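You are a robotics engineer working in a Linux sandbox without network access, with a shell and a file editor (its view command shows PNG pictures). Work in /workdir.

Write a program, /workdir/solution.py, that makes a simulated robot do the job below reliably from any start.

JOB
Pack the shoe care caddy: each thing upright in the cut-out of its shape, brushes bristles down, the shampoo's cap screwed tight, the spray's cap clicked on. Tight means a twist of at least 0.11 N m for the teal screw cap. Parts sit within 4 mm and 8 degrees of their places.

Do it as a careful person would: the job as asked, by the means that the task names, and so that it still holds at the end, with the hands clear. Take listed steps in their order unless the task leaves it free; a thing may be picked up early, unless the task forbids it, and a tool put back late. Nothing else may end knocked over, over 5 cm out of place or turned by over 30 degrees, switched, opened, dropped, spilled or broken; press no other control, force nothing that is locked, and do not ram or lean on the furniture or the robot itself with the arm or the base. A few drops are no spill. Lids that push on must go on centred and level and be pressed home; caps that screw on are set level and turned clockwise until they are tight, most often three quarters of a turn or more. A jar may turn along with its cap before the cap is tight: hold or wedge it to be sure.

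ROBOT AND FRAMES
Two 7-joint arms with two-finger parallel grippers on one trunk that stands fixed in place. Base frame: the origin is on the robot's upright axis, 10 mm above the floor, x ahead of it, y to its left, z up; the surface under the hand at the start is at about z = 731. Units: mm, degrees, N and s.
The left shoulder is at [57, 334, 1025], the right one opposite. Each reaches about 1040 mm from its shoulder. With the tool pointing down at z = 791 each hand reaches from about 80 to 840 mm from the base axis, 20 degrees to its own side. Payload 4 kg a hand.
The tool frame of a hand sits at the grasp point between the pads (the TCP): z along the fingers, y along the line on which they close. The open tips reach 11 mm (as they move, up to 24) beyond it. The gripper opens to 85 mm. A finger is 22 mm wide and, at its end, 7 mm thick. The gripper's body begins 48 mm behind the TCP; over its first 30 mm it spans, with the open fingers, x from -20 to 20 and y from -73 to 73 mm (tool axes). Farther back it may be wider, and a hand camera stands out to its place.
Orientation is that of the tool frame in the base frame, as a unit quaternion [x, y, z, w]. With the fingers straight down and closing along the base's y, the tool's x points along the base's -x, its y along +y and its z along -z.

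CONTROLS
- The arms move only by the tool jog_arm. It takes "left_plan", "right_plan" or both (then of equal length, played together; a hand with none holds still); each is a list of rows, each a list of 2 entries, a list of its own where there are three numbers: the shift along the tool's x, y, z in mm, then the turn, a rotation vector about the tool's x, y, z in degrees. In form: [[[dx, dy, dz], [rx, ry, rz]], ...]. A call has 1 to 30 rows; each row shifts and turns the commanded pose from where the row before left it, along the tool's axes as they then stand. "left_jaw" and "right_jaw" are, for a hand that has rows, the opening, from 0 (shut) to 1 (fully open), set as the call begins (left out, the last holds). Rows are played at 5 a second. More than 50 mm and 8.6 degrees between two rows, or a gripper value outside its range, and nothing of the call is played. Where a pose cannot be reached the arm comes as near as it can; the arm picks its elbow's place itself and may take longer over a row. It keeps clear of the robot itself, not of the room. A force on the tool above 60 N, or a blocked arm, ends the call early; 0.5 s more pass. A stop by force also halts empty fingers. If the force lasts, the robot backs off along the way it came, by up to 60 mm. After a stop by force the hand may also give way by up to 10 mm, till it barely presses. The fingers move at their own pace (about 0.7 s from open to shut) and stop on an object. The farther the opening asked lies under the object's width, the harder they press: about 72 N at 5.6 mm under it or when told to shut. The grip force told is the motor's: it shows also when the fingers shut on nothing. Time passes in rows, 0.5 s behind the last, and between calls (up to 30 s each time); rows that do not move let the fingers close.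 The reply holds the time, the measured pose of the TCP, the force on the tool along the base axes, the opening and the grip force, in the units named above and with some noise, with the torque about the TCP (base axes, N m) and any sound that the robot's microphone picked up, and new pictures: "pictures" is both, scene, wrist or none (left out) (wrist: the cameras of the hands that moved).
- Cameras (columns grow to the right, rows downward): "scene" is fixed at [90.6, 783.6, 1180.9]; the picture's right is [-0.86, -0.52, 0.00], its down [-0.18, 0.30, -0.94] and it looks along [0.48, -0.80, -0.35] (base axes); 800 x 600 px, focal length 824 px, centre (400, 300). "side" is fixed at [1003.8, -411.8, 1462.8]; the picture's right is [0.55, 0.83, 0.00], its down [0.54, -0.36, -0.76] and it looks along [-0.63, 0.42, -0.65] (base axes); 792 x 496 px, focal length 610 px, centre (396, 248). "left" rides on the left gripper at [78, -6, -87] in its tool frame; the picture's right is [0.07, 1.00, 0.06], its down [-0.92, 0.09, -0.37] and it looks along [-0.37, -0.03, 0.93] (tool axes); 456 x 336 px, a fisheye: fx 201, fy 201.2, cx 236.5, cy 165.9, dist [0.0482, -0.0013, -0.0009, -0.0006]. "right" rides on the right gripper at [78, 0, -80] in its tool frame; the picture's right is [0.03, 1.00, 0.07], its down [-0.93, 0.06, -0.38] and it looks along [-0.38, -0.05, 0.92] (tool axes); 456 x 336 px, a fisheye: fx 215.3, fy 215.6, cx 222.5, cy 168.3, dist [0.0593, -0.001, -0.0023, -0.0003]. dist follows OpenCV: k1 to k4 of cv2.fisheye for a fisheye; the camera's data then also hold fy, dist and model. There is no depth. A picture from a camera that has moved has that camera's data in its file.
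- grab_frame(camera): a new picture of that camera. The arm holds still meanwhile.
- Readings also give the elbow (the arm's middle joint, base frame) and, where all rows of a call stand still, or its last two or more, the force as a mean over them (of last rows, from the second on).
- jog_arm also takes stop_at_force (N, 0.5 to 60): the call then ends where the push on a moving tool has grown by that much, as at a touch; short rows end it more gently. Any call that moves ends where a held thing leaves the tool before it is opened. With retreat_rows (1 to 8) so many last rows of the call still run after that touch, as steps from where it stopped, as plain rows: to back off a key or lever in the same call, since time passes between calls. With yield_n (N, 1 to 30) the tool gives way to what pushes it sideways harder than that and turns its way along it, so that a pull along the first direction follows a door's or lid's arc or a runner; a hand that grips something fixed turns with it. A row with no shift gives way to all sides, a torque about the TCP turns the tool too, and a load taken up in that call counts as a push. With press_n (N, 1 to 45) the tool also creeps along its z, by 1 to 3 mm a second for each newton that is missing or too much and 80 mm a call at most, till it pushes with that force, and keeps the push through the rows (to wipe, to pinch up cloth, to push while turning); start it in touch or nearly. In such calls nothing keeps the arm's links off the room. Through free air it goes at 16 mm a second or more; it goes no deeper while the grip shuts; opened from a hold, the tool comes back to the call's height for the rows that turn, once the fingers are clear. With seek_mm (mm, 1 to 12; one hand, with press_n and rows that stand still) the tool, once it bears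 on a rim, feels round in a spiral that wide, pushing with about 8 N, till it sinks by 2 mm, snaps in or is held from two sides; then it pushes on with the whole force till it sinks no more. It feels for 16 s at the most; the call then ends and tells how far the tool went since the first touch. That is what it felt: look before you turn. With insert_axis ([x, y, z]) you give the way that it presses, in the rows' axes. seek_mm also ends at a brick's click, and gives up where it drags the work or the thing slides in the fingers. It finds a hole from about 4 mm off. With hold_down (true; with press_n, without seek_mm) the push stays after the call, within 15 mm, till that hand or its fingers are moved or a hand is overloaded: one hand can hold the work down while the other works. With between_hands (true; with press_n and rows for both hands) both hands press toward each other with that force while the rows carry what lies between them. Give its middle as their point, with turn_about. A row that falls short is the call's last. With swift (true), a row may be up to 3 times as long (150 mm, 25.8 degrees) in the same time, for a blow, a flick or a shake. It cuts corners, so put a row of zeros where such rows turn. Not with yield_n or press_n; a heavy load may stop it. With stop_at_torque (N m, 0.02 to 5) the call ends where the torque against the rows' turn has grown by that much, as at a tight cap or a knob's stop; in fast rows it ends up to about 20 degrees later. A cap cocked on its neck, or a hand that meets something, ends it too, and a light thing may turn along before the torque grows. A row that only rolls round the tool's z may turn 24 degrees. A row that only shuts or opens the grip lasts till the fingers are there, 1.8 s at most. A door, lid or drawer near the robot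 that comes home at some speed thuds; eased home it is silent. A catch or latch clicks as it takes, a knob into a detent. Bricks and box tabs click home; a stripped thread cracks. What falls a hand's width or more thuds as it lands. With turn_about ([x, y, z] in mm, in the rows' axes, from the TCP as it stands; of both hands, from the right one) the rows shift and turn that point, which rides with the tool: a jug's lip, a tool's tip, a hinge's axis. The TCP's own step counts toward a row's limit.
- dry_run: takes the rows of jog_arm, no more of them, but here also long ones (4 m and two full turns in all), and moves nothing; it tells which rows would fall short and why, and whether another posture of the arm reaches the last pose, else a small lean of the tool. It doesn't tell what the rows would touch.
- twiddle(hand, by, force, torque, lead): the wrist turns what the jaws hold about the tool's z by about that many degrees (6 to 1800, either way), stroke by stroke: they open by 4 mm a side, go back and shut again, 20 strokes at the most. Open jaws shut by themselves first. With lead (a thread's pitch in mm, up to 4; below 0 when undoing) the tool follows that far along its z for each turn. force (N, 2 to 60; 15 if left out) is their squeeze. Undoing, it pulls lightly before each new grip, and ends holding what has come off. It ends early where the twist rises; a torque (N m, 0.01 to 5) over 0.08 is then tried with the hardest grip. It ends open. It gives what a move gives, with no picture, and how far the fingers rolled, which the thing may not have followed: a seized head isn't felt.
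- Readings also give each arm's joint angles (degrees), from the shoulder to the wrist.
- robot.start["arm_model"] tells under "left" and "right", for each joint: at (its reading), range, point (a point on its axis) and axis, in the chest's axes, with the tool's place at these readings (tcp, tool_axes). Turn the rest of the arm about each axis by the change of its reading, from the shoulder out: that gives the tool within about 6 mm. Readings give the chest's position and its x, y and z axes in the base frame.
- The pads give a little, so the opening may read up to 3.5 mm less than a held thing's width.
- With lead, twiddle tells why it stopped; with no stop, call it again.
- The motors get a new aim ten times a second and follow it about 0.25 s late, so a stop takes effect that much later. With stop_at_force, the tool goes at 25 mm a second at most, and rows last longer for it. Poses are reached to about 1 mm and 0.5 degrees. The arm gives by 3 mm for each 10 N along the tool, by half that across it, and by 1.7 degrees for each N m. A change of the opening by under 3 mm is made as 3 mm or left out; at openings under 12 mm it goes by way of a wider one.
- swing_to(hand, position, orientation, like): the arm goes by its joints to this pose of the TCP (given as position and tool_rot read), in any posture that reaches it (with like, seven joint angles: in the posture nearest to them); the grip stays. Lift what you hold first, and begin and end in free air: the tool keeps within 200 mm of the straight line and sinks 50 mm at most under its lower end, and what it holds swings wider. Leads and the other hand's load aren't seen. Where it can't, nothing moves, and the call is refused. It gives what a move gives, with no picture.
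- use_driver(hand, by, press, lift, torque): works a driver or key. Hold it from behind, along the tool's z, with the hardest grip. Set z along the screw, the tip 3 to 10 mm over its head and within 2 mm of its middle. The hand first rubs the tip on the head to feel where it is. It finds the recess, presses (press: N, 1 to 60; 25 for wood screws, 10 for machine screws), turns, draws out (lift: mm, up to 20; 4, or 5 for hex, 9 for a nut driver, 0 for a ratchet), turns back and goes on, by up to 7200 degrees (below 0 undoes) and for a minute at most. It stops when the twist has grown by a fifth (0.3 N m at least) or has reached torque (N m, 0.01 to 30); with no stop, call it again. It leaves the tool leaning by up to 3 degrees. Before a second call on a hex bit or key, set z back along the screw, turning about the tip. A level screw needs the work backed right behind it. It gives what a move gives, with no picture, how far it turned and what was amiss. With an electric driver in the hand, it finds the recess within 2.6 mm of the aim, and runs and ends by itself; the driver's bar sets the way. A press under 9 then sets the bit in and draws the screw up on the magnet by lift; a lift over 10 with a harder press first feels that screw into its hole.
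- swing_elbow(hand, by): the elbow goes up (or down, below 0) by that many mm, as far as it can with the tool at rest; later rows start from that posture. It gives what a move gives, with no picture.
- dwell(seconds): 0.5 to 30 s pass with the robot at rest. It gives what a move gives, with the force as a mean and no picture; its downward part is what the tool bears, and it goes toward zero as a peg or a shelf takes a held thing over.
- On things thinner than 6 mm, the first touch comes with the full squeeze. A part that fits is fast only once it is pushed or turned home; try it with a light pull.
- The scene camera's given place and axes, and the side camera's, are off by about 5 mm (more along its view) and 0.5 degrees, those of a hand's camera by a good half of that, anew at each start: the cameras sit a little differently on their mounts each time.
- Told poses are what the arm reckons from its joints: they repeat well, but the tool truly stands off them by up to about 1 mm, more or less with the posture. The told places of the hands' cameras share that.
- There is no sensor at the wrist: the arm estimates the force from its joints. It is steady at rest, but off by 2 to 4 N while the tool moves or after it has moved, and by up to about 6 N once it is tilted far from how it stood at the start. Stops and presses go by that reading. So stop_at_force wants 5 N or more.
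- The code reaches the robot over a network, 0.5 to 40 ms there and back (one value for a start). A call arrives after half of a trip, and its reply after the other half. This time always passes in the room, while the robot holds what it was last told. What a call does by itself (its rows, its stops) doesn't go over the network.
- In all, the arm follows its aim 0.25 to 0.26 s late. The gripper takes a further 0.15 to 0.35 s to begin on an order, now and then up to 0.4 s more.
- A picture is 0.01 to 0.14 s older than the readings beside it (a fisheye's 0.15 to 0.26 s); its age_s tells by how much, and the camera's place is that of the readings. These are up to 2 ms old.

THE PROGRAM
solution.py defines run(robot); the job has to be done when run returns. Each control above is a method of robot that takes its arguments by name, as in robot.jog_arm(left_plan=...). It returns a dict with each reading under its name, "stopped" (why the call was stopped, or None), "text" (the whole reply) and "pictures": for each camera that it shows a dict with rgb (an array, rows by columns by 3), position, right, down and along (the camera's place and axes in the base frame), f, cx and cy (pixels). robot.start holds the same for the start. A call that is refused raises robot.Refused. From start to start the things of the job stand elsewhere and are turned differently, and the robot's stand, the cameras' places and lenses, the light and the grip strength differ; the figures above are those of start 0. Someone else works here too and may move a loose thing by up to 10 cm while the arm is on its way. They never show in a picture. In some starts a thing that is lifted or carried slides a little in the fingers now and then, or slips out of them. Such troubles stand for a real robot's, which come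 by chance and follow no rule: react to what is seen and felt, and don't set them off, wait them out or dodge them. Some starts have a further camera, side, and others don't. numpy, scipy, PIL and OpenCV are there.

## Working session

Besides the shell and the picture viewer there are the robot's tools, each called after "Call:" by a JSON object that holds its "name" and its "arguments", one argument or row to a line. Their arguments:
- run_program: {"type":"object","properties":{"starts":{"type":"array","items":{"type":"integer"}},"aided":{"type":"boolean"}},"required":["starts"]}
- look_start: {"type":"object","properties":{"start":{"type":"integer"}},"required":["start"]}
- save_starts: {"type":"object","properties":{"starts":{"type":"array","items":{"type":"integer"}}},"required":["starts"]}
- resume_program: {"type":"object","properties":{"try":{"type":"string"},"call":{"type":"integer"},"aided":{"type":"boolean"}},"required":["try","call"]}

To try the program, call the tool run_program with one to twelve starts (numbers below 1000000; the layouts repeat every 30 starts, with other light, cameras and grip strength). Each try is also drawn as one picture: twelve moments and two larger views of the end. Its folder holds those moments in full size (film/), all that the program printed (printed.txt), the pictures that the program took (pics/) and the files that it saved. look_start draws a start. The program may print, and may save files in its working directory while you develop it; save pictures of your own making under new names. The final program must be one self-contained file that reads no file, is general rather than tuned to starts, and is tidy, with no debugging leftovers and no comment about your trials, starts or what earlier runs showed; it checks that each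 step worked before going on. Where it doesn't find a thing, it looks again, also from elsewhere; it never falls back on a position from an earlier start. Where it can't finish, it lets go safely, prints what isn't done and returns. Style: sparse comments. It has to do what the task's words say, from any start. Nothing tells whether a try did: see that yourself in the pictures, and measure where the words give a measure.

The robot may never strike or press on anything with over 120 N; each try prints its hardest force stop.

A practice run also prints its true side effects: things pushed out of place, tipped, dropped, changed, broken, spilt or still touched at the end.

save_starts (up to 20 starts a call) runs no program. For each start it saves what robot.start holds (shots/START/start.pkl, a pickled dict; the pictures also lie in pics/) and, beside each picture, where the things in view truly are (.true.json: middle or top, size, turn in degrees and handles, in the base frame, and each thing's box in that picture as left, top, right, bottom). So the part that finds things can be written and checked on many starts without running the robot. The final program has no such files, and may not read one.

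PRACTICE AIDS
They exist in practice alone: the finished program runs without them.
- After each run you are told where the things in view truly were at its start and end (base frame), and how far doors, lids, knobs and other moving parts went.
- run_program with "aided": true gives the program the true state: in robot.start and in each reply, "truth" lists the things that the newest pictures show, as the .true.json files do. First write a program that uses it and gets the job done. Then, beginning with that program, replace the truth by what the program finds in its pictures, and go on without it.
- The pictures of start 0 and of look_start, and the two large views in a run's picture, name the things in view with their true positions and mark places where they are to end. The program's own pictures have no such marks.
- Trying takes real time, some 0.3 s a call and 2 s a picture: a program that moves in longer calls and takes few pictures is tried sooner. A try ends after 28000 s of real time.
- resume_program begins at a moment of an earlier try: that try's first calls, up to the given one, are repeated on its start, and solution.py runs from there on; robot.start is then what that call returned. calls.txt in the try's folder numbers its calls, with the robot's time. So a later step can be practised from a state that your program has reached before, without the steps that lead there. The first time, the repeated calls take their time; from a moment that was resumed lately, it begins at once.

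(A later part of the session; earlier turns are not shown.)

```bash
cd /workdir; wc -l dev/m*.py solution.py; cat dev/m1_motion.py
```

```text
   321 dev/m1_motion.py
   237 dev/m2_shapes.py
   277 dev/m3_vision.py
   308 dev/m4_things.py
   195 dev/m5_plan.py
   500 dev/m6_task.py
    11 dev/mont.py
   148 dev/motion.py
  1935 solution.py
  3932 total
"""Packs the shoe care caddy, finding everything with the two hand cameras."""
from contextlib import suppress
from dataclasses import dataclass
from functools import cached_property, lru_cache
from itertools import product

import cv2
import numpy as np
from scipy import fft, ndimage
from scipy.spatial import ConvexHull, cKDTree
from scipy.spatial.transform import Rotation

AHEAD, LEFT, UP = np.eye(3)
DOWN = np.diag([-1.0, 1.0, -1.0])
STILL = [[0.0, 0.0, 0.0], [0.0, 0.0, 0.0]]
OPEN = 85.0


class Setback(Exception):
    """A step did not work; the scene has to be looked at again."""


# ---------------------------------------------------------------- geometry

def norm(v):
    return np.linalg.norm(v, axis=-1)


def unit(v):
    v = np.asarray(v, float)
    return v / np.maximum(norm(v), 1e-9)[..., None]


def dot(a, b):
    return (a * b).sum(-1)


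def over(value, limit):
    return np.maximum(value - limit, 0)


def wrap(angle, period=360.0):
    return (angle + period / 2) % period - period / 2


def angle_between(a, b):
    return np.degrees(np.arccos(np.clip(dot(unit(a), unit(b)), -1, 1)))


def turn(vector):
    return Rotation.from_rotvec(np.array(vector, float), degrees=True).as_matrix()


def turn_of(R):
    return Rotation.from_matrix(R).as_rotvec(degrees=True)


def turn_between(A, B):
    return np.degrees(np.arccos(np.clip(((A * B).sum((-1, -2)) - 1) / 2, -1, 1)))


def rz(angle):
    c, s = np.cos(np.radians(angle)), np.sin(np.radians(angle))
    return np.array([[c, -s, 0], [s, c, 0], [0, 0, 1.0]])


def swing(a, b):
    """Rotation vector of the shortest turn from direction a to direction b."""
    return unit(np.cross(a, b)) * angle_between(a, b)


def heading(v):
    return np.degrees(np.arctan2(v[1], v[0]))


def lean_and_yaw(R):
    lean = swing(-UP, R[:, 2])
    return lean, heading(turn(-lean) @ -R[:, 0])


def at_height(xy, z):
    xy = np.asarray(xy, float)[..., :2]
    return np.concatenate([xy, np.broadcast_to(z, xy.shape[:-1])[..., None]], -1)


@dataclass
class Pose:
    p: np.ndarray
    R: np.ndarray

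    def __matmul__(self, other):
        return Pose(self.p + self.R @ other.p, self.R @ other.R)

    def __call__(self, points):
        return points @ self.R.T + self.p

    def __add__(self, shift):
        return Pose(self.p + shift, self.R)

    @property
    def inverse(self):
        return Pose(-self.p @ self.R, self.R.T)

    @property
    def tilt(self):
        return angle_between(self.R[:, 2], UP)

    def turned(self, vector, about):
        R = turn(vector)
        return Pose(about + R @ (self.p - about), R @ self.R)


def line(a, b, spin=None, step=45.0, twist=8.0):
    """Tool poses from a to b, one for each row; spin is the change of yaw on the way."""
    (lean_a, yaw_a), (lean_b, yaw_b) = lean_and_yaw(a.R), lean_and_yaw(b.R)
    spin = wrap(yaw_b - yaw_a) if spin is None else spin
    rows = max(norm(b.p - a.p) / step, (norm(lean_b - lean_a) + abs(spin)) / twist, 1)
    return [Pose(a.p + (b.p - a.p) * k, turn(lean_a + (lean_b - lean_a) * k) @ rz(yaw_a + spin * k) @ DOWN)
            for k in np.linspace(0, 1, int(np.ceil(rows)) + 1)[1:]]


# ---------------------------------------------------------------- robot

def tip_reach(opening):
    """How far the finger tips stand beyond the TCP; their linkage swings forward as they close."""
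    return np.sqrt(57.15 ** 2 - (opening / 2 - 4.9) ** 2) - 32.0


def box_points(x, y, z, gap):
    grid = np.stack(np.meshgrid(*[np.linspace(a, b, int(abs(b - a) / gap) + 2) for a, b in (x, y, z)]), -1)
    shell = np.ones(grid.shape[:3], bool)
    shell[1:-1, 1:-1, 1:-1] = False
    return grid[shell]


def finger_boxes(opening):
    half, tip = opening / 2, tip_reach(opening)
    boxes = [((-11, 11), (half, half + 8), (tip - 12, tip)),
             ((-11, 11), (half, half + 12), (tip - 28, tip - 12)),
             ((-13, 13), (half, half + 18), (tip - 40, tip - 28)),
             ((-19, 19), (half + 1, half + 33), (-55, tip - 40)),
             ((-20, 20), (0, 73), (-100, -52))]
    return [(x, (side * y[0], side * y[1]), z) for x, y, z in boxes for side in (1, -1)]


@lru_cache(maxsize=None)
def hand_points(opening):
    """Points on the gripper, its cameras and the wrist, in the tool frame."""
    boxes = finger_boxes(opening)
    parts = [box_points(*box, 8) for box in boxes[:6]] + [box_points(*box, 14) for box in boxes[6:]]
    parts += [box_points((62, 104), (-20, 20), (-112, -70), 14), box_points((-58, -36), (-18, 18), (-128, -86), 14),
              box_points((40, 88), (-52, 52), (-165, -130), 22)]
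    parts += [at_height(ellipse(44, 44, 14), z) for z in range(-100, -330, -28)]
    return np.concatenate(parts)


@lru_cache(maxsize=None)
def hand_outline():
    points = hand_points(OPEN)[hand_points(OPEN)[:, 2] > -170]
    return points[ConvexHull(points).vertices]


class Arm:
    def __init__(self, rig, side):
        self.rig, self.side = rig, side
        start = rig.robot.start
        model = {key: np.array(value, float) for key, value in start['arm_model'][side].items()}
        chest = Pose(np.array(start['chest position']), np.array(start['chest axes']).T)
        joints = chest(np.array([*model['point'][1::2], model['tcp']]))
        self.shoulder = joints[0]
        self.upper, self.fore, self.hand = norm(np.diff(joints, axis=0))
        self.roll_sense = -np.sign(dot(model['axis'][6], model['tool_axes'][2]))
        self.reach = self.upper + self.fore - 7
        self.aim, self.aim_known = self.pose, True
        self.camera = Camera(self.pose.inverse @ told_pose(start['pictures'][side]))
        self.hold = None

    def read(self, name):
        return np.array(self.rig.state[f'{self.side}_{name}'], float)

    @property
    def pose(self):
        return Pose(self.read('position'), Rotation.from_quat(self.read('tool_rot')).as_matrix())

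    @property
    def opening(self):
        return float(self.read('gripper_width'))

    def grips(self, width):
        return abs(self.opening - width) < 4.5 and self.read('grasp_force') > 2

    def look(self):
        picture = self.rig.call('grab_frame', camera=self.side)['pictures'][self.side]
        return View(self.camera, picture, self.pose, self.opening)

    def stretch(self, p, R):
        return p - R[..., 2] * self.hand - self.shoulder

    def top_elbow(self, span):
        length, out = norm(span), unit(span)
        run = (self.upper ** 2 - self.fore ** 2 + length ** 2) / (2 * length)
        rise = np.sqrt(np.maximum(self.upper ** 2 - run ** 2, 0))
        return out * run[..., None] + unit(UP - out * out[..., 2:]) * rise[..., None]

    def wrist_angles(self, p, R):
        """The forearm's twist, the wrist's bend and the hand's roll, with the elbow up."""
        span = self.stretch(p, R)
        forearm = span - self.top_elbow(span)
        twist = angle_between(np.cross(span, forearm), np.cross(forearm, R[..., 2]))
        roll = np.arctan2(dot(forearm, R[..., 1]), dot(forearm, R[..., 0]))
        return twist, angle_between(forearm, R[..., 2]), np.degrees(roll)

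    def strain(self, p, R):
        """Cost of holding the tool at these poses; infinite where the arm can't."""
        span, (twist, bend, roll) = self.stretch(p, R), np.abs(self.wrist_angles(p, R))
        length = norm(span)
        able = (length < self.reach) & (length > 300) & (norm(span[..., :2]) > 170)
        able &= (bend > 22) & (bend < 108) & (bend * np.cos(np.radians(twist)) > 14) & (roll < 158)
        elbow_out = dot(self.top_elbow(span)[..., :2], unit(span[..., :2]))
        cost = over(length, self.reach - 20) / 20 + over(roll, 130) / 40 + over(100, elbow_out) / 40
        return np.where(able, cost, np.inf)

    def crossing(self, p):
        """Cost of working on the other arm's side."""
        beyond = -np.sign(self.shoulder[1]) * p[..., 1]
        return np.where(beyond < 280, over(beyond, 0) / 300, np.inf)

    def within_reach(self, pose):
        """The pose, with the tool leant toward the shoulder as far as the arm's length asks for."""
        for _ in range(6):
            span = self.stretch(pose.p, pose.R)
            excess = norm(span) - self.reach - 2
            if excess < 0.05:
                break
            axis = np.cross(pose.R[:, 2], unit(span))
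            pose = pose.turned(unit(axis) * np.degrees(excess / self.hand / max(norm(axis), 0.5)), pose.p)
        return pose

    def spin_to(self, goal):
        """The change of yaw, the short or the long way round, that keeps the wrist off its stops."""
        short = wrap(lean_and_yaw(goal.R)[1] - lean_and_yaw(self.aim.R)[1])
        rolls = [self.wrist_angles(pose.p, pose.R)[2] for pose in line(self.aim, goal, short)]
        rolls = np.unwrap([self.roll_sense * self.read('joint angles')[6], *rolls], period=360)
        return short - 360 * np.round(rolls[-1] / 360)

    def raise_elbow(self):
        top = self.shoulder + self.top_elbow(self.stretch(self.aim.p, self.aim.R))
        sag = top[2] - self.read('elbow')[2]
        if sag > 15:
            self.rig.call('swing_elbow', hand=self.side, by=float(min(sag, 300)))
            self.aim = self.pose

    @property
    def twisted(self):
        joints = self.read('joint angles')
        return np.abs(joints[[0, 2, 4]]).max() > 105 or joints[5] < 0

    def untwist(self, pose):
        with suppress(self.rig.robot.Refused):
            self.rig.call('swing_to', hand=self.side, position=pose.p.tolist(), like=[0, 25, 0, 85, 0, 70, 0],
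                          orientation=Rotation.from_matrix(pose.R).as_quat().tolist())
        self.aim = self.pose

    def play(self, poses, jaw=None, rest=0, **options):
        rows, last = [], self.aim
        for pose in map(self.within_reach, poses):
            for part in line(last, pose, step=49, twist=8.5):
                step, last = last.inverse @ part, part
                rows.append([step.p.tolist(), turn_of(step.R).tolist()])
        rows += [STILL] * rest
        if jaw is not None:
            options[f'{self.side}_jaw'] = float(np.clip(jaw / OPEN, 0, 1))
        for first in range(0, len(rows), 30):
            reply = self.rig.call('jog_arm', **{f'{self.side}_plan': rows[first:first + 30]}, **options)
            if reply['stopped']:
                self.aim, self.aim_known = self.pose, True
                return reply
        # Rows start from the commanded pose, which is not told: it is tracked, and drawn toward the readings.
        miss, share = last.inverse @ self.pose, min(norm(rows).sum() / 12, 0.6)
        if share > 0.3 and not self.aim_known or norm(miss.p) > 2.5 or norm(turn_of(miss.R)) > 1.5:
            share, self.aim_known = 1.0, True
        self.aim = last @ Pose(miss.p * share, turn(turn_of(miss.R) * share))
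        self.aim_known &= 'press_n' not in options
        return reply

    def press(self, force, poses=(), rest=0, **options):
        """Pushes straight down with that force."""
        return self.play(poses, rest=rest, press_n=force, insert_axis=(-self.aim.R[2]).tolist(), **options)

    def move(self, goal, step=45.0, **options):
        return self.play(line(self.aim, goal, step=step), **options)

    def travel(self, goal, height, jaw=None):
        """Goes up to that height, across, and down to the goal."""
        self.raise_elbow()
        start, end = [Pose(at_height(pose.p, max(pose.p[2], height)), pose.R) for pose in (self.aim, goal)]
        spin = self.spin_to(end)
        return self.play(line(self.aim, start) + line(start, end, spin) + line(end, goal), jaw, rest=1)

    def set_jaw(self, opening):
        return self.play([], jaw=opening, rest=2)


class Rig:
    def __init__(self, robot):
        self.robot, self.state = robot, robot.start
        self.sounds = []
        self.arms = [Arm(self, side) for side in ('left', 'right')]

    def call(self, control, **arguments):
        reply = getattr(self.robot, control)(**arguments)
        if 'left_position' in reply:
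            self.state = reply
        self.sounds += [row for row in reply['text'].splitlines() if row.startswith('heard')]
        return reply

    def heard(self, sound):
        return any(sound in row for row in self.sounds)

    def other(self, arm):
        return self.arms[arm is self.arms[0]]
```

```bash
cd /workdir; cat dev/m6_task.py | head -420
```

```text
# ---------------------------------------------------------------- looking

VIEW_TURNS = np.array([turn(at_height(lean, 0)) @ rz(yaw) @ DOWN for yaw in range(0, 360, 30)
                       for lean in [(0, 0), *ellipse(15, 15, 8), *ellipse(30, 30, 8)]])
VIEW_SPOTS = unit([(x, y, 1) for x in (-0.5, 0, 0.5) for y in (-0.4, -0.2, 0)])
SEARCH_ORDER = ['lace packet', 'shampoo', 'whitener stick', 'sole brush', 'eraser', 'wax tin', 'oval brush',
                'screw cap', 'spray can', 'spray cap']


class Lookout:
    """Moves the cameras about, with the hands above the ceiling, and keeps the scene up to date."""

    def __init__(self, rig):
        self.rig, self.arms = rig, rig.arms
        self.ceiling = max(arm.pose.p[2] for arm in self.arms) - 100
        self.scene = None

    def rest_pose(self, arm):
        return Pose(np.array([430, np.sign(arm.shoulder[1]) * 520, self.ceiling + 130]), rz(180) @ DOWN)

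    def park(self, arm):
        if norm(arm.aim.p[:2] - self.rest_pose(arm).p[:2]) > 20 or arm.aim.p[2] < self.ceiling + 60:
            arm.travel(self.rest_pose(arm), self.ceiling + 30)
        if arm.twisted:
            arm.untwist(self.rest_pose(arm))

    def send(self, arm, pose, jaw):
        """Brings an empty hand to a pose from above, with the other arm out of the way."""
        self.park(self.rig.other(arm))
        if arm.twisted:
            self.park(arm)
        if arm.aim.p[2] < self.ceiling:
            arm.move(Pose(at_height(arm.aim.p, self.ceiling + 30), arm.aim.R))
        if arm.travel(pose, self.ceiling + 30, jaw)['stopped']:
            raise Setback('the hand met something on its way')

    def look_at(self, arm, target, distance, wish):
        """Takes a picture of the target from the free pose that best meets wish(eyes, turns)."""
        mount = arm.camera.mount
        R = np.repeat(VIEW_TURNS, len(VIEW_SPOTS), 0)
        spots = np.tile(VIEW_SPOTS, (len(VIEW_TURNS), 1))
        eyes = target - distance * np.einsum('nij,nj->ni', R, spots @ mount.R.T)
        p = eyes - R @ mount.p
        hand = placed(hand_outline(), p, R)
        lift = over(self.ceiling, hand[..., 2].min(1))
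        p, eyes = p + lift[:, None] * UP, eyes + lift[:, None] * UP
        overhang = self.scene.off_board(hand).max(1) - over(self.scene.off_board(target), -20)
        cost = (arm.strain(p, R) + arm.crossing(p) + wish(eyes, R) + lift / 25 + over(overhang, 20) ** 2 / 1500
                + turn_between(R, arm.aim.R) / 150 + angle_between(spots, [0, -0.2, 1]) / 60)
        self.send(arm, Pose(p[cost.argmin()], R[cost.argmin()]), OPEN)
        return arm.look()

    def look_around(self, target, bearings, slant, distance=200, name=None):
        arm = min(self.arms, key=lambda arm: norm(arm.shoulder - target) + 0.2 * norm(arm.aim.p - target))
        others, views = self.scene.around(name)[1:] if name else [], []
        for bearing in bearings:
            way = rz(bearing) @ turn(slant * LEFT) @ UP
            views.append(self.look_at(arm, target, distance, lambda eyes, _: (
                angle_between(eyes - target, way) / 8 + sum(3 * other.hides(target, eyes) for other in others))))
        return views

    def sweep(self, arm):
        """Pictures of the arm's half of the board."""
        side, views = np.sign(arm.shoulder[1] * self.scene.board.R[1, 0]), []
        for along_board, across_board in ((0.45, -0.75), (0.95, -0.7), (0.95, 0.7), (0.3, 0.75)):
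            spot = self.scene.board(at_height(self.scene.board_half * (side * along_board, across_board), 0))
            views.append(self.look_at(arm, spot, 330, lambda eyes, _: angle_between(eyes - spot, UP) / 12))
        return views

    def find_caddy(self, views):
        arm, sightings = self.arms[1], []
        for x, y, rise in ((520, -230, 0), (520, 60, 0), (520, -90, 70), (400, -350, 70), (400, 200, 70)):
            self.send(arm, Pose(np.array([x, y, self.ceiling + 120 + rise]), turn(-10 * LEFT) @ rz(180) @ DOWN), OPEN)
            views.append(arm.look())
            score, place, yaw, scale = sight_caddy(views[-1], self.ceiling - 190, 1.04 ** np.arange(-8, 9))
            eye, ray = views[-1].pose.p, place - views[-1].pose.p
            for other_eye, other_ray, other_yaw in sightings:
                shares, miss, *_ = np.linalg.lstsq(np.c_[ray, -other_ray], other_eye - eye, rcond=None)
                if score > 0.5 and miss.sum() < 20 ** 2 and abs(wrap(yaw - other_yaw, 180)) < 7:
                    caddy = Caddy(Pose(eye + shares[0] * ray, rz(yaw)), scale * shares[0])
                    if caddy.calibrate(views, (8, 6, 4, 3, 2)) > 0.6 and 0.8 < caddy.scale < 1.2:
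                        return caddy
            sightings.append((eye, ray, yaw))
        raise Setback('the caddy was not found')

    def survey(self):
        """Finds the caddy, calibrates the cameras on it, and finds all that stands around it."""
        views = []
        for arm in self.arms:
            arm.camera = Camera(arm.camera.mount)
        caddy = self.find_caddy(views)
        self.scene, self.ceiling = Scene(caddy, views), caddy.foot + 155 * caddy.scale
        for arm in self.arms[::-1]:
            ahead = rz(heading(caddy.pose.p - arm.shoulder))
            for yaw, lean in ((0, (0, -15)), (90, (-25, -15)), (270, (25, -15)), (180, (0, 0))):
                wanted = turn(ahead @ at_height(lean, 0)) @ rz(np.sign(arm.shoulder[1]) * yaw) @ DOWN
                views.append(self.look_at(arm, caddy.pose.p, 250, lambda _, R: turn_between(R, wanted) / 15))
            views += self.sweep(arm)
        caddy.calibrate(views, (8, 6, 4, 3, 2))
        if caddy.find_cutouts(views) < 0.6 or caddy.calibrate(views, (3, 2, 2, 1.5)) < 0.9:
            raise Setback('the pictures of the caddy disagree')
        caddy.balance(views)
        self.scene = Scene(caddy, views)
        for name in SEARCH_ORDER:
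            if thing := self.scene.search(name, views):
                self.scene.things[name] = thing
        for name in SEARCH_ORDER:
            if name not in self.scene.things or self.scene.belief(self.scene.things[name]) < 0.55:
                with suppress(Setback):
                    views += self.locate(name)[1]
        for thing in self.scene.things.values():
            if self.scene.off_board(thing.centre) > 0:
                views += self.look_around(thing.centre, (0, 120, 240), 18)
        self.scene.find_clutter(views)

    def recover_caddy(self, view):
        """Looks for the caddy all over a picture."""
        caddy = self.scene.caddy
        score, place, yaw, _ = sight_caddy(view, caddy.pose.p[2], [caddy.scale])
        yaw = heading(caddy.pose.R[:, 0]) + wrap(yaw - heading(caddy.pose.R[:, 0]), 180)
        return score > 0.25 and self.scene.follow_caddy([view], Pose(place, rz(yaw)))

    def check_caddy(self):
        for bearing in (180, 90, 270):
            view, = self.look_around(self.scene.caddy.pose.p, [bearing], 12, 300)
            if self.scene.follow_caddy([view]) or self.recover_caddy(view):
                return view
        raise Setback('the caddy was not found')

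    def examine(self, lead):
        """The thing as close pictures around a lead show it."""
        scene = self.scene
        views = self.look_around(lead.centre, (60, 180, 300), 30, name=lead.name)
        if scene.off_caddy(lead.centre) < 0 and not scene.follow_caddy(views):
            self.check_caddy()
        thing = scene.settle(lead, views)
        if scene.belief(thing) < 0.6:
            found = [thing, scene.search(lead.name, views)]
            thing = max(filter(None, found), key=lambda other: scene.belief(other) + 0.04 * (other is thing))
        if thing.pose.tilt > 45 and scene.belief(thing) > 0.3 and norm(thing.centre - lead.centre) < 40:
            views += self.look_around(thing.centre, heading(thing.pose.R[:, 2]) + np.arange(4) * 90, 42, name=lead.name)
            thing = scene.settle(thing, views)
        return scene.right_way(thing, views), views

    def locate(self, name):
        """Where the thing is now, and the pictures that show it; looks all over if it has gone."""
        scene, doubtful = self.scene, {}
        lead = scene.things.get(name)
        for _ in range(4):
            if lead is None:
                views = [*self.sweep(self.arms[0]), self.check_caddy(), *self.sweep(self.arms[1])]
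                if (lead := scene.search(name, views, doubtful)) is None:
                    continue
            thing, views = self.examine(lead)
            if norm(thing.centre - lead.centre) > 40 and scene.belief(thing) > 0.3:
                lead = thing
                continue
            doubtful[thing], lead = views, None
            if scene.belief(thing) > 0.45:
                break
        thing = max(doubtful, key=scene.belief, default=None)
        if thing is None or scene.belief(thing) < 0.33:
            raise Setback(f'the {name} was not found')
        scene.things[name] = thing
        return thing, doubtful[thing]

    def track(self, arm, thing, views):
        """Sharpens the thing's pose with a picture from where the hand is."""
        view, others = arm.look(), self.scene.around(thing.name)
        seen = thing.at(thing.pose).fit([view], (4, 3, 2), others, (50, 50, 0.5, 0.5, 0.5, 50))
        if norm(seen.corners - thing.corners).mean() > 4 or seen.rate([view], others) < 0.3:
            raise Setback(f'the {thing.name} is no longer where it was')
        tipping = 0.01 if self.scene.rest(thing)[1] < 1 else 3
        views.append(view)
        thing.fit(views, (2, 1.5), others, (50, 50, 1, tipping, tipping, 50))


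# ---------------------------------------------------------------- packing

class Hold:
    """A thing in the hand: its pose in the tool frame, and the edges that it showed when it was gripped."""

    def __init__(self, thing, width, pose, view):
        self.thing, self.width, self.pose = thing, width, pose
        self.first_pose, self.first_down = pose, -view.tool.R[2]
        shown, eye = thing.at(view.tool @ pose), view.pose.p
        screen = Pose(shown.centre, turn(swing(UP, eye - shown.centre)))
        grid = Plan(screen, (150, 150), thing.shape.radius / 60).points.reshape(-1, 3)
        share = thing.shape.first_hit(shown.pose.inverse(eye), shown.pose.inverse(grid), margin=0.6)
        points = eye + (grid - eye)[share < 9] * share[share < 9, None]
        points = points[view.sees(points) & (norm(sample(view.grain, view.project(points))) > 0.5)]
        points = points[::len(points) // 500 + 1]
        self.points, self.grain = view.tool.inverse(points), sample(view.grain, view.project(points))

    def follow(self, view):
        """Finds how the thing has slid and turned between the pads, most likely downward; true if it has."""
        pads, total = UP * (tip_reach(self.width) - 8), (self.grain ** 2).sum()
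        downs = unit(np.linspace(self.first_down, -view.tool.R[2], 7) * [1, 0, 1])
        slips = np.array([[*down * way, angle] for down, way, angle in product(downs, range(28), range(-12, 13, 3))])
        for step in (1, 1, 0.5, 0.25, 0):
            shifts, angles = slips[:, :3], slips[:, 3:]
            pixels = view.project(view.tool(placed(self.points - pads, pads + shifts, turn(angles * LEFT))))
            seen = sample(view.open_view, pixels)
            match = dot(dot(sample(view.grain, pixels), self.grain), seen)
            match /= np.maximum(seen @ dot(self.grain, self.grain), 0.6 * total + 1)
            aside = norm(shifts[:, None] - over(shifts @ downs.T, 0)[..., None] * downs).min(1)
            best = slips[np.argmax(match - 0.025 * aside - 0.012 * norm(angles) - 0.003 * norm(shifts))]
            slips = best + step * np.array(list(product((-1, 0, 1), [0], (-1, 0, 1), (-1.5, 0, 1.5))))
        pose, corners = self.first_pose.turned(best[3] * LEFT, pads) + best[:3], self.thing.shape.corners
        slid = norm(pose(corners) - self.pose(corners)).mean() > 1.3
        if slid:
            self.pose = pose
        self.thing.pose = view.tool @ self.pose
        return slid


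class Job:
    def __init__(self, robot):
        self.rig = Rig(robot)
        self.arms, self.lookout = self.rig.arms, Lookout(self.rig)
        self.done, self.fastened, self.troubles = set(), set(), {}

    @property
    def scene(self):
        return self.lookout.scene

    def reach_for(self, thing, move, views):
        """Brings the open fingers down around the thing, looking at it on the way."""
        arm, grasp, thing.pose = move.arm, move.grasp, move.start
        lowest = (thing.pose @ grasp.pose)(gripping_hand(grasp.width))[:, 2].min()
        clear = UP * (thing.corners[:, 2].max() - lowest + 6)
        self.lookout.send(arm, thing.pose @ grasp.pose + clear + 40 * UP, grasp.width + JAW_ROOM)
        self.lookout.track(arm, thing, views)
        arm.move(thing.pose @ grasp.pose + clear, rest=1)
        self.lookout.track(arm, thing, views)
        if arm.move(thing.pose @ grasp.pose, step=5, rest=1, stop_at_force=7)['stopped']:
            if arm.pose.p[2] - (thing.pose @ grasp.pose).p[2] > 3:
                raise Setback(f'the fingers met something on their way to the {thing.name}')
            arm.move(arm.aim + 2 * UP)
        else:
            self.lookout.track(arm, thing, views)
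            arm.move(thing.pose @ grasp.pose, stop_at_force=7)

    def grip(self, arm, thing, width):
        arm.set_jaw(width - thing.kind.squeeze)
        if not arm.grips(width):
            raise Setback(f'the fingers did not close on the {thing.name}')

    def pick(self, thing, move, views):
        arm, grasp = move.arm, move.grasp
        self.reach_for(thing, move, views)
        self.grip(arm, thing, grasp.width)
        # The pads centre and square the thing; along them it stays where it was.
        miss = arm.pose.inverse @ thing.pose @ grasp.pose
        pose = Pose(miss.p * [1, 0, 1], turn(turn_of(miss.R) * LEFT)) @ grasp.pose.inverse
        arm.hold, thing.held = Hold(thing, grasp.width, pose, arm.look()), True
        self.fastened.discard(thing.name)
        self.scene.capped.discard(thing.name)

    def still_held(self, arm):
        hold = arm.hold
        hold.thing.pose = arm.pose @ hold.pose
        if not arm.grips(hold.width):
            arm.hold, hold.thing.held = None, False
            hold.thing.pose += UP * (self.scene.ground(hold.thing.centre) - hold.thing.corners[:, 2].min())
            raise Setback(f'the {hold.thing.name} slipped out of the fingers')

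    def carry(self, arm, end):
        """Brings the held thing to just above a pose, no higher than what is on the way asks for."""
        hold, relief = arm.hold, Relief(self.scene, [arm.hold.thing.name])
        goal = end @ hold.pose.inverse + UP * (relief.depths(hold.thing.at(end).points)[0] + 12)
        bulk = np.concatenate([gripping_hand(hold.width), hold.thing.at(hold.pose).points])
        way = line(arm.aim, goal, arm.spin_to(goal), step=15)
        margin = 0 if len(way) < 3 else -1
        height = max(pose.p[2] + relief.depths(arm.within_reach(pose)(bulk))[margin] for pose in [arm.aim, *way]) + 12
        stopped = arm.travel(goal, height)['stopped']
        self.still_held(arm)
        if stopped:
            raise Setback(f'the {hold.thing.name} met something on its way')

    def lower(self, arm, end):
        """Lowers the held thing from where it was carried to, till it bears on something."""
        goal = end @ arm.hold.pose.inverse
        mouth = Relief(self.scene, [arm.hold.thing.name]).depths(arm.hold.thing.at(end).points)[0]
        for gap in (7, 3):
            arm.move(goal + UP * (mouth + gap), stop_at_force=6)
        arm.move(goal + -8 * UP, step=1.5, stop_at_force=6)
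        self.still_held(arm)

    def insert(self, arm, end, spread):
        """Lowers the held thing into its seat, trying all round where it meets the rim."""
        thing = arm.hold.thing
        rise = CAP_TRAVEL.get(thing.name, 3) + 3
        for hop in at_height([(0, 0), *ellipse(spread, spread, 5)[[0, 2, 4, 1, 3]]], 0):
            self.lower(arm, end + rz(lean_and_yaw(arm.aim.R)[1]) @ hop)
            if thing.name == 'spray cap' and thing.pose.p[2] - end.p[2] < 15 and not self.rig.heard('snap'):
                arm.press(10, rest=2)
                self.still_held(arm)
            if thing.pose.p[2] - end.p[2] <= rise:
                return True
            arm.move(arm.aim + 8 * UP)
        return False

    def planner_for(self, arm):
        return Planner(self.scene, [arm], arm.hold.thing.name, [Grasp(arm.hold.pose.inverse, arm.hold.width, 0)])

    def deliver(self, arm):
        """Puts the held thing into its cut-out or onto its neck."""
        thing = arm.hold.thing
        for spread in (1.0, -1.3, 1.9, -1.9, 2.6):
            if (end := self.planner_for(arm).add_goal().best_end()) is None:
                break
            self.carry(arm, end)
            view = arm.look()
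            arm.hold.follow(view)
            if not self.scene.follow_caddy([view]):
                arm.move(arm.aim + UP * (self.lookout.ceiling - thing.corners[:, 2].min()), rest=1)
                self.still_held(arm)
                if not self.lookout.recover_caddy(arm.look()):
                    break
                continue
            end = min(variants(thing.name, self.scene.goal(thing.name)), key=lambda pose: turn_between(pose.R, end.R))
            if norm((thing.at(end).corners - thing.corners)[:, :2]).max() < 4 and self.insert(arm, end, spread):
                self.scene.capped |= {thing.name} & HOSTS.keys()
                return
        raise Setback(f'the {thing.name} did not go into its place')

    def set_down(self, arm, end):
        for _ in range(3):
            self.carry(arm, end)
            if not arm.hold.follow(arm.look()):
                break
        self.lower(arm, end)

    def release(self, arm):
        if arm.hold:
            arm.hold.thing.held = False
        arm.hold = None
        if arm.aim.p[2] < self.lookout.ceiling + 20:
            arm.set_jaw(arm.opening + JAW_ROOM * (arm.read('grasp_force') > 2))
            arm.move(Pose(at_height(arm.aim.p, self.lookout.ceiling + 30), arm.aim.R), step=25)

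    def shift(self, thing, move, views):
        self.pick(thing, move, views)
        if norm(move.end.p - self.scene.goal(thing.name).p) < 1:
            self.deliver(move.arm)
        else:
            self.set_down(move.arm, move.end)
        self.release(move.arm)

    def make_room(self, thing):
        """Moves the loose neighbour that is most in the way to a free place."""
        places = np.array([thing.centre, self.scene.goal(thing.name).p])
        loose = [other for other in self.scene.around(thing.name)[1:] if other.name not in self.done]
        gaps = [norm((other.corners[:, None] - places)[..., :2]).min() - other.shape.height / 3 for other in loose]
        if min(gaps, default=np.inf) > 60:
            raise Setback(f'there is no way to take the {thing.name} to its place')
        other, views = self.lookout.locate(loose[np.argmin(gaps)].name)
        move = Planner(self.scene, self.arms, other.name).add_stands(other.pose).choose(other.pose)
        if np.isinf(move.cost):
            raise Setback(f'the {other.name} is in the way')
        self.shift(other, move, views)

    def holds_twist(self, arm, axis, width, angle):
        """Winds the wrist up a little more, and reads how much torque goes away as the fingers open."""
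        arm.move(arm.aim.turned(-angle * UP, axis), rest=2)
        loaded = arm.read('torque')[2]
        arm.set_jaw(width + JAW_ROOM)
        return loaded - arm.read('torque')[2] > 0.16

    def screw_tight(self, cap, views):
        """Turns the cap clockwise, stroke by stroke, till it holds a twist well above what is asked."""
        upright = [grasp for grasp in grasps_of(cap.name, cap.scale) if grasp.cost < 1]
        move, angle = Planner(self.scene, self.arms, cap.name, upright).stroke(Pose(cap.pose.p, np.eye(3)), range(2, 13))
        if np.isinf(move.cost):
            raise Setback('there is no room to turn the screw cap')
        arm, width, stops = move.arm, move.grasp.width, 0
        self.reach_for(cap, move, views)
        start, axis = cap.pose @ move.grasp.pose, cap.centre
        travel = over(cap.pose.p[2], self.scene.goal(cap.name).p[2])

        def thread(turned):
            return start.turned(-turned * UP, axis) + -UP * min(PITCH * turned / 360, travel)

        for _ in range(int(1100 / angle) + 6):
            self.grip(arm, cap, width)
            if arm.play([thread(step) + -0.6 * UP for step in range(3, angle + 1, 3)], stop_at_torque=0.3)['stopped']:
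                stops += 1
                if self.holds_twist(arm, axis, width, min(0.5 + 0.7 * stops, 5)):
                    return
            else:
                stops = 0
                arm.set_jaw(width + JAW_ROOM)
            turned = 90 - wrap(lean_and_yaw(arm.aim.R)[1] - lean_and_yaw(start.R)[1] + 90)
            sunk = start.p[2] - thread(turned).p[2]
            start, travel = start + -sunk * UP, travel - sunk
            arm.play([start.turned(-step * UP, axis) for step in np.linspace(turned, 0, int(abs(turned) / 8) + 2)])
        raise Setback('the screw cap did not get tight')

    def press_home(self, cap):
        """Presses on the middle of the cap with the shut finger tips till it clicks."""
        tips = []
        for lean in (0, 15, -15, 30, -30):
            R = turn(lean * LEFT) @ DOWN
            tips.append(Grasp(Pose(UP * cap.shape.height - R @ [-11 * np.sign(R[2, 0]), 0, tip_reach(0)], R), 0.0, 0))
        move, _ = Planner(self.scene, self.arms, cap.name, tips).stroke(Pose(cap.pose.p, np.eye(3)), [0])
        if np.isinf(move.cost):
            raise Setback('the spray cap is out of reach')
        arm, goal = move.arm, move.start @ move.grasp.pose
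        self.lookout.send(arm, goal + 15 * UP, 0)
        self.lookout.track(arm, cap, [])
        arm.move(goal + -6 * UP, step=1.5, stop_at_force=6)
        if arm.pose.p[2] < goal.p[2] - 3.5:
            raise Setback('the fingers did not meet the spray cap')
        for force in (14, 22, 30, 38, 44):
            if not self.rig.heard('snap'):
                # The arm gives sideways under the load, so each push first steers back to the middle.
                arm.press(force, [Pose(at_height(goal.p, arm.aim.p[2]), goal.R)], rest=5)
```

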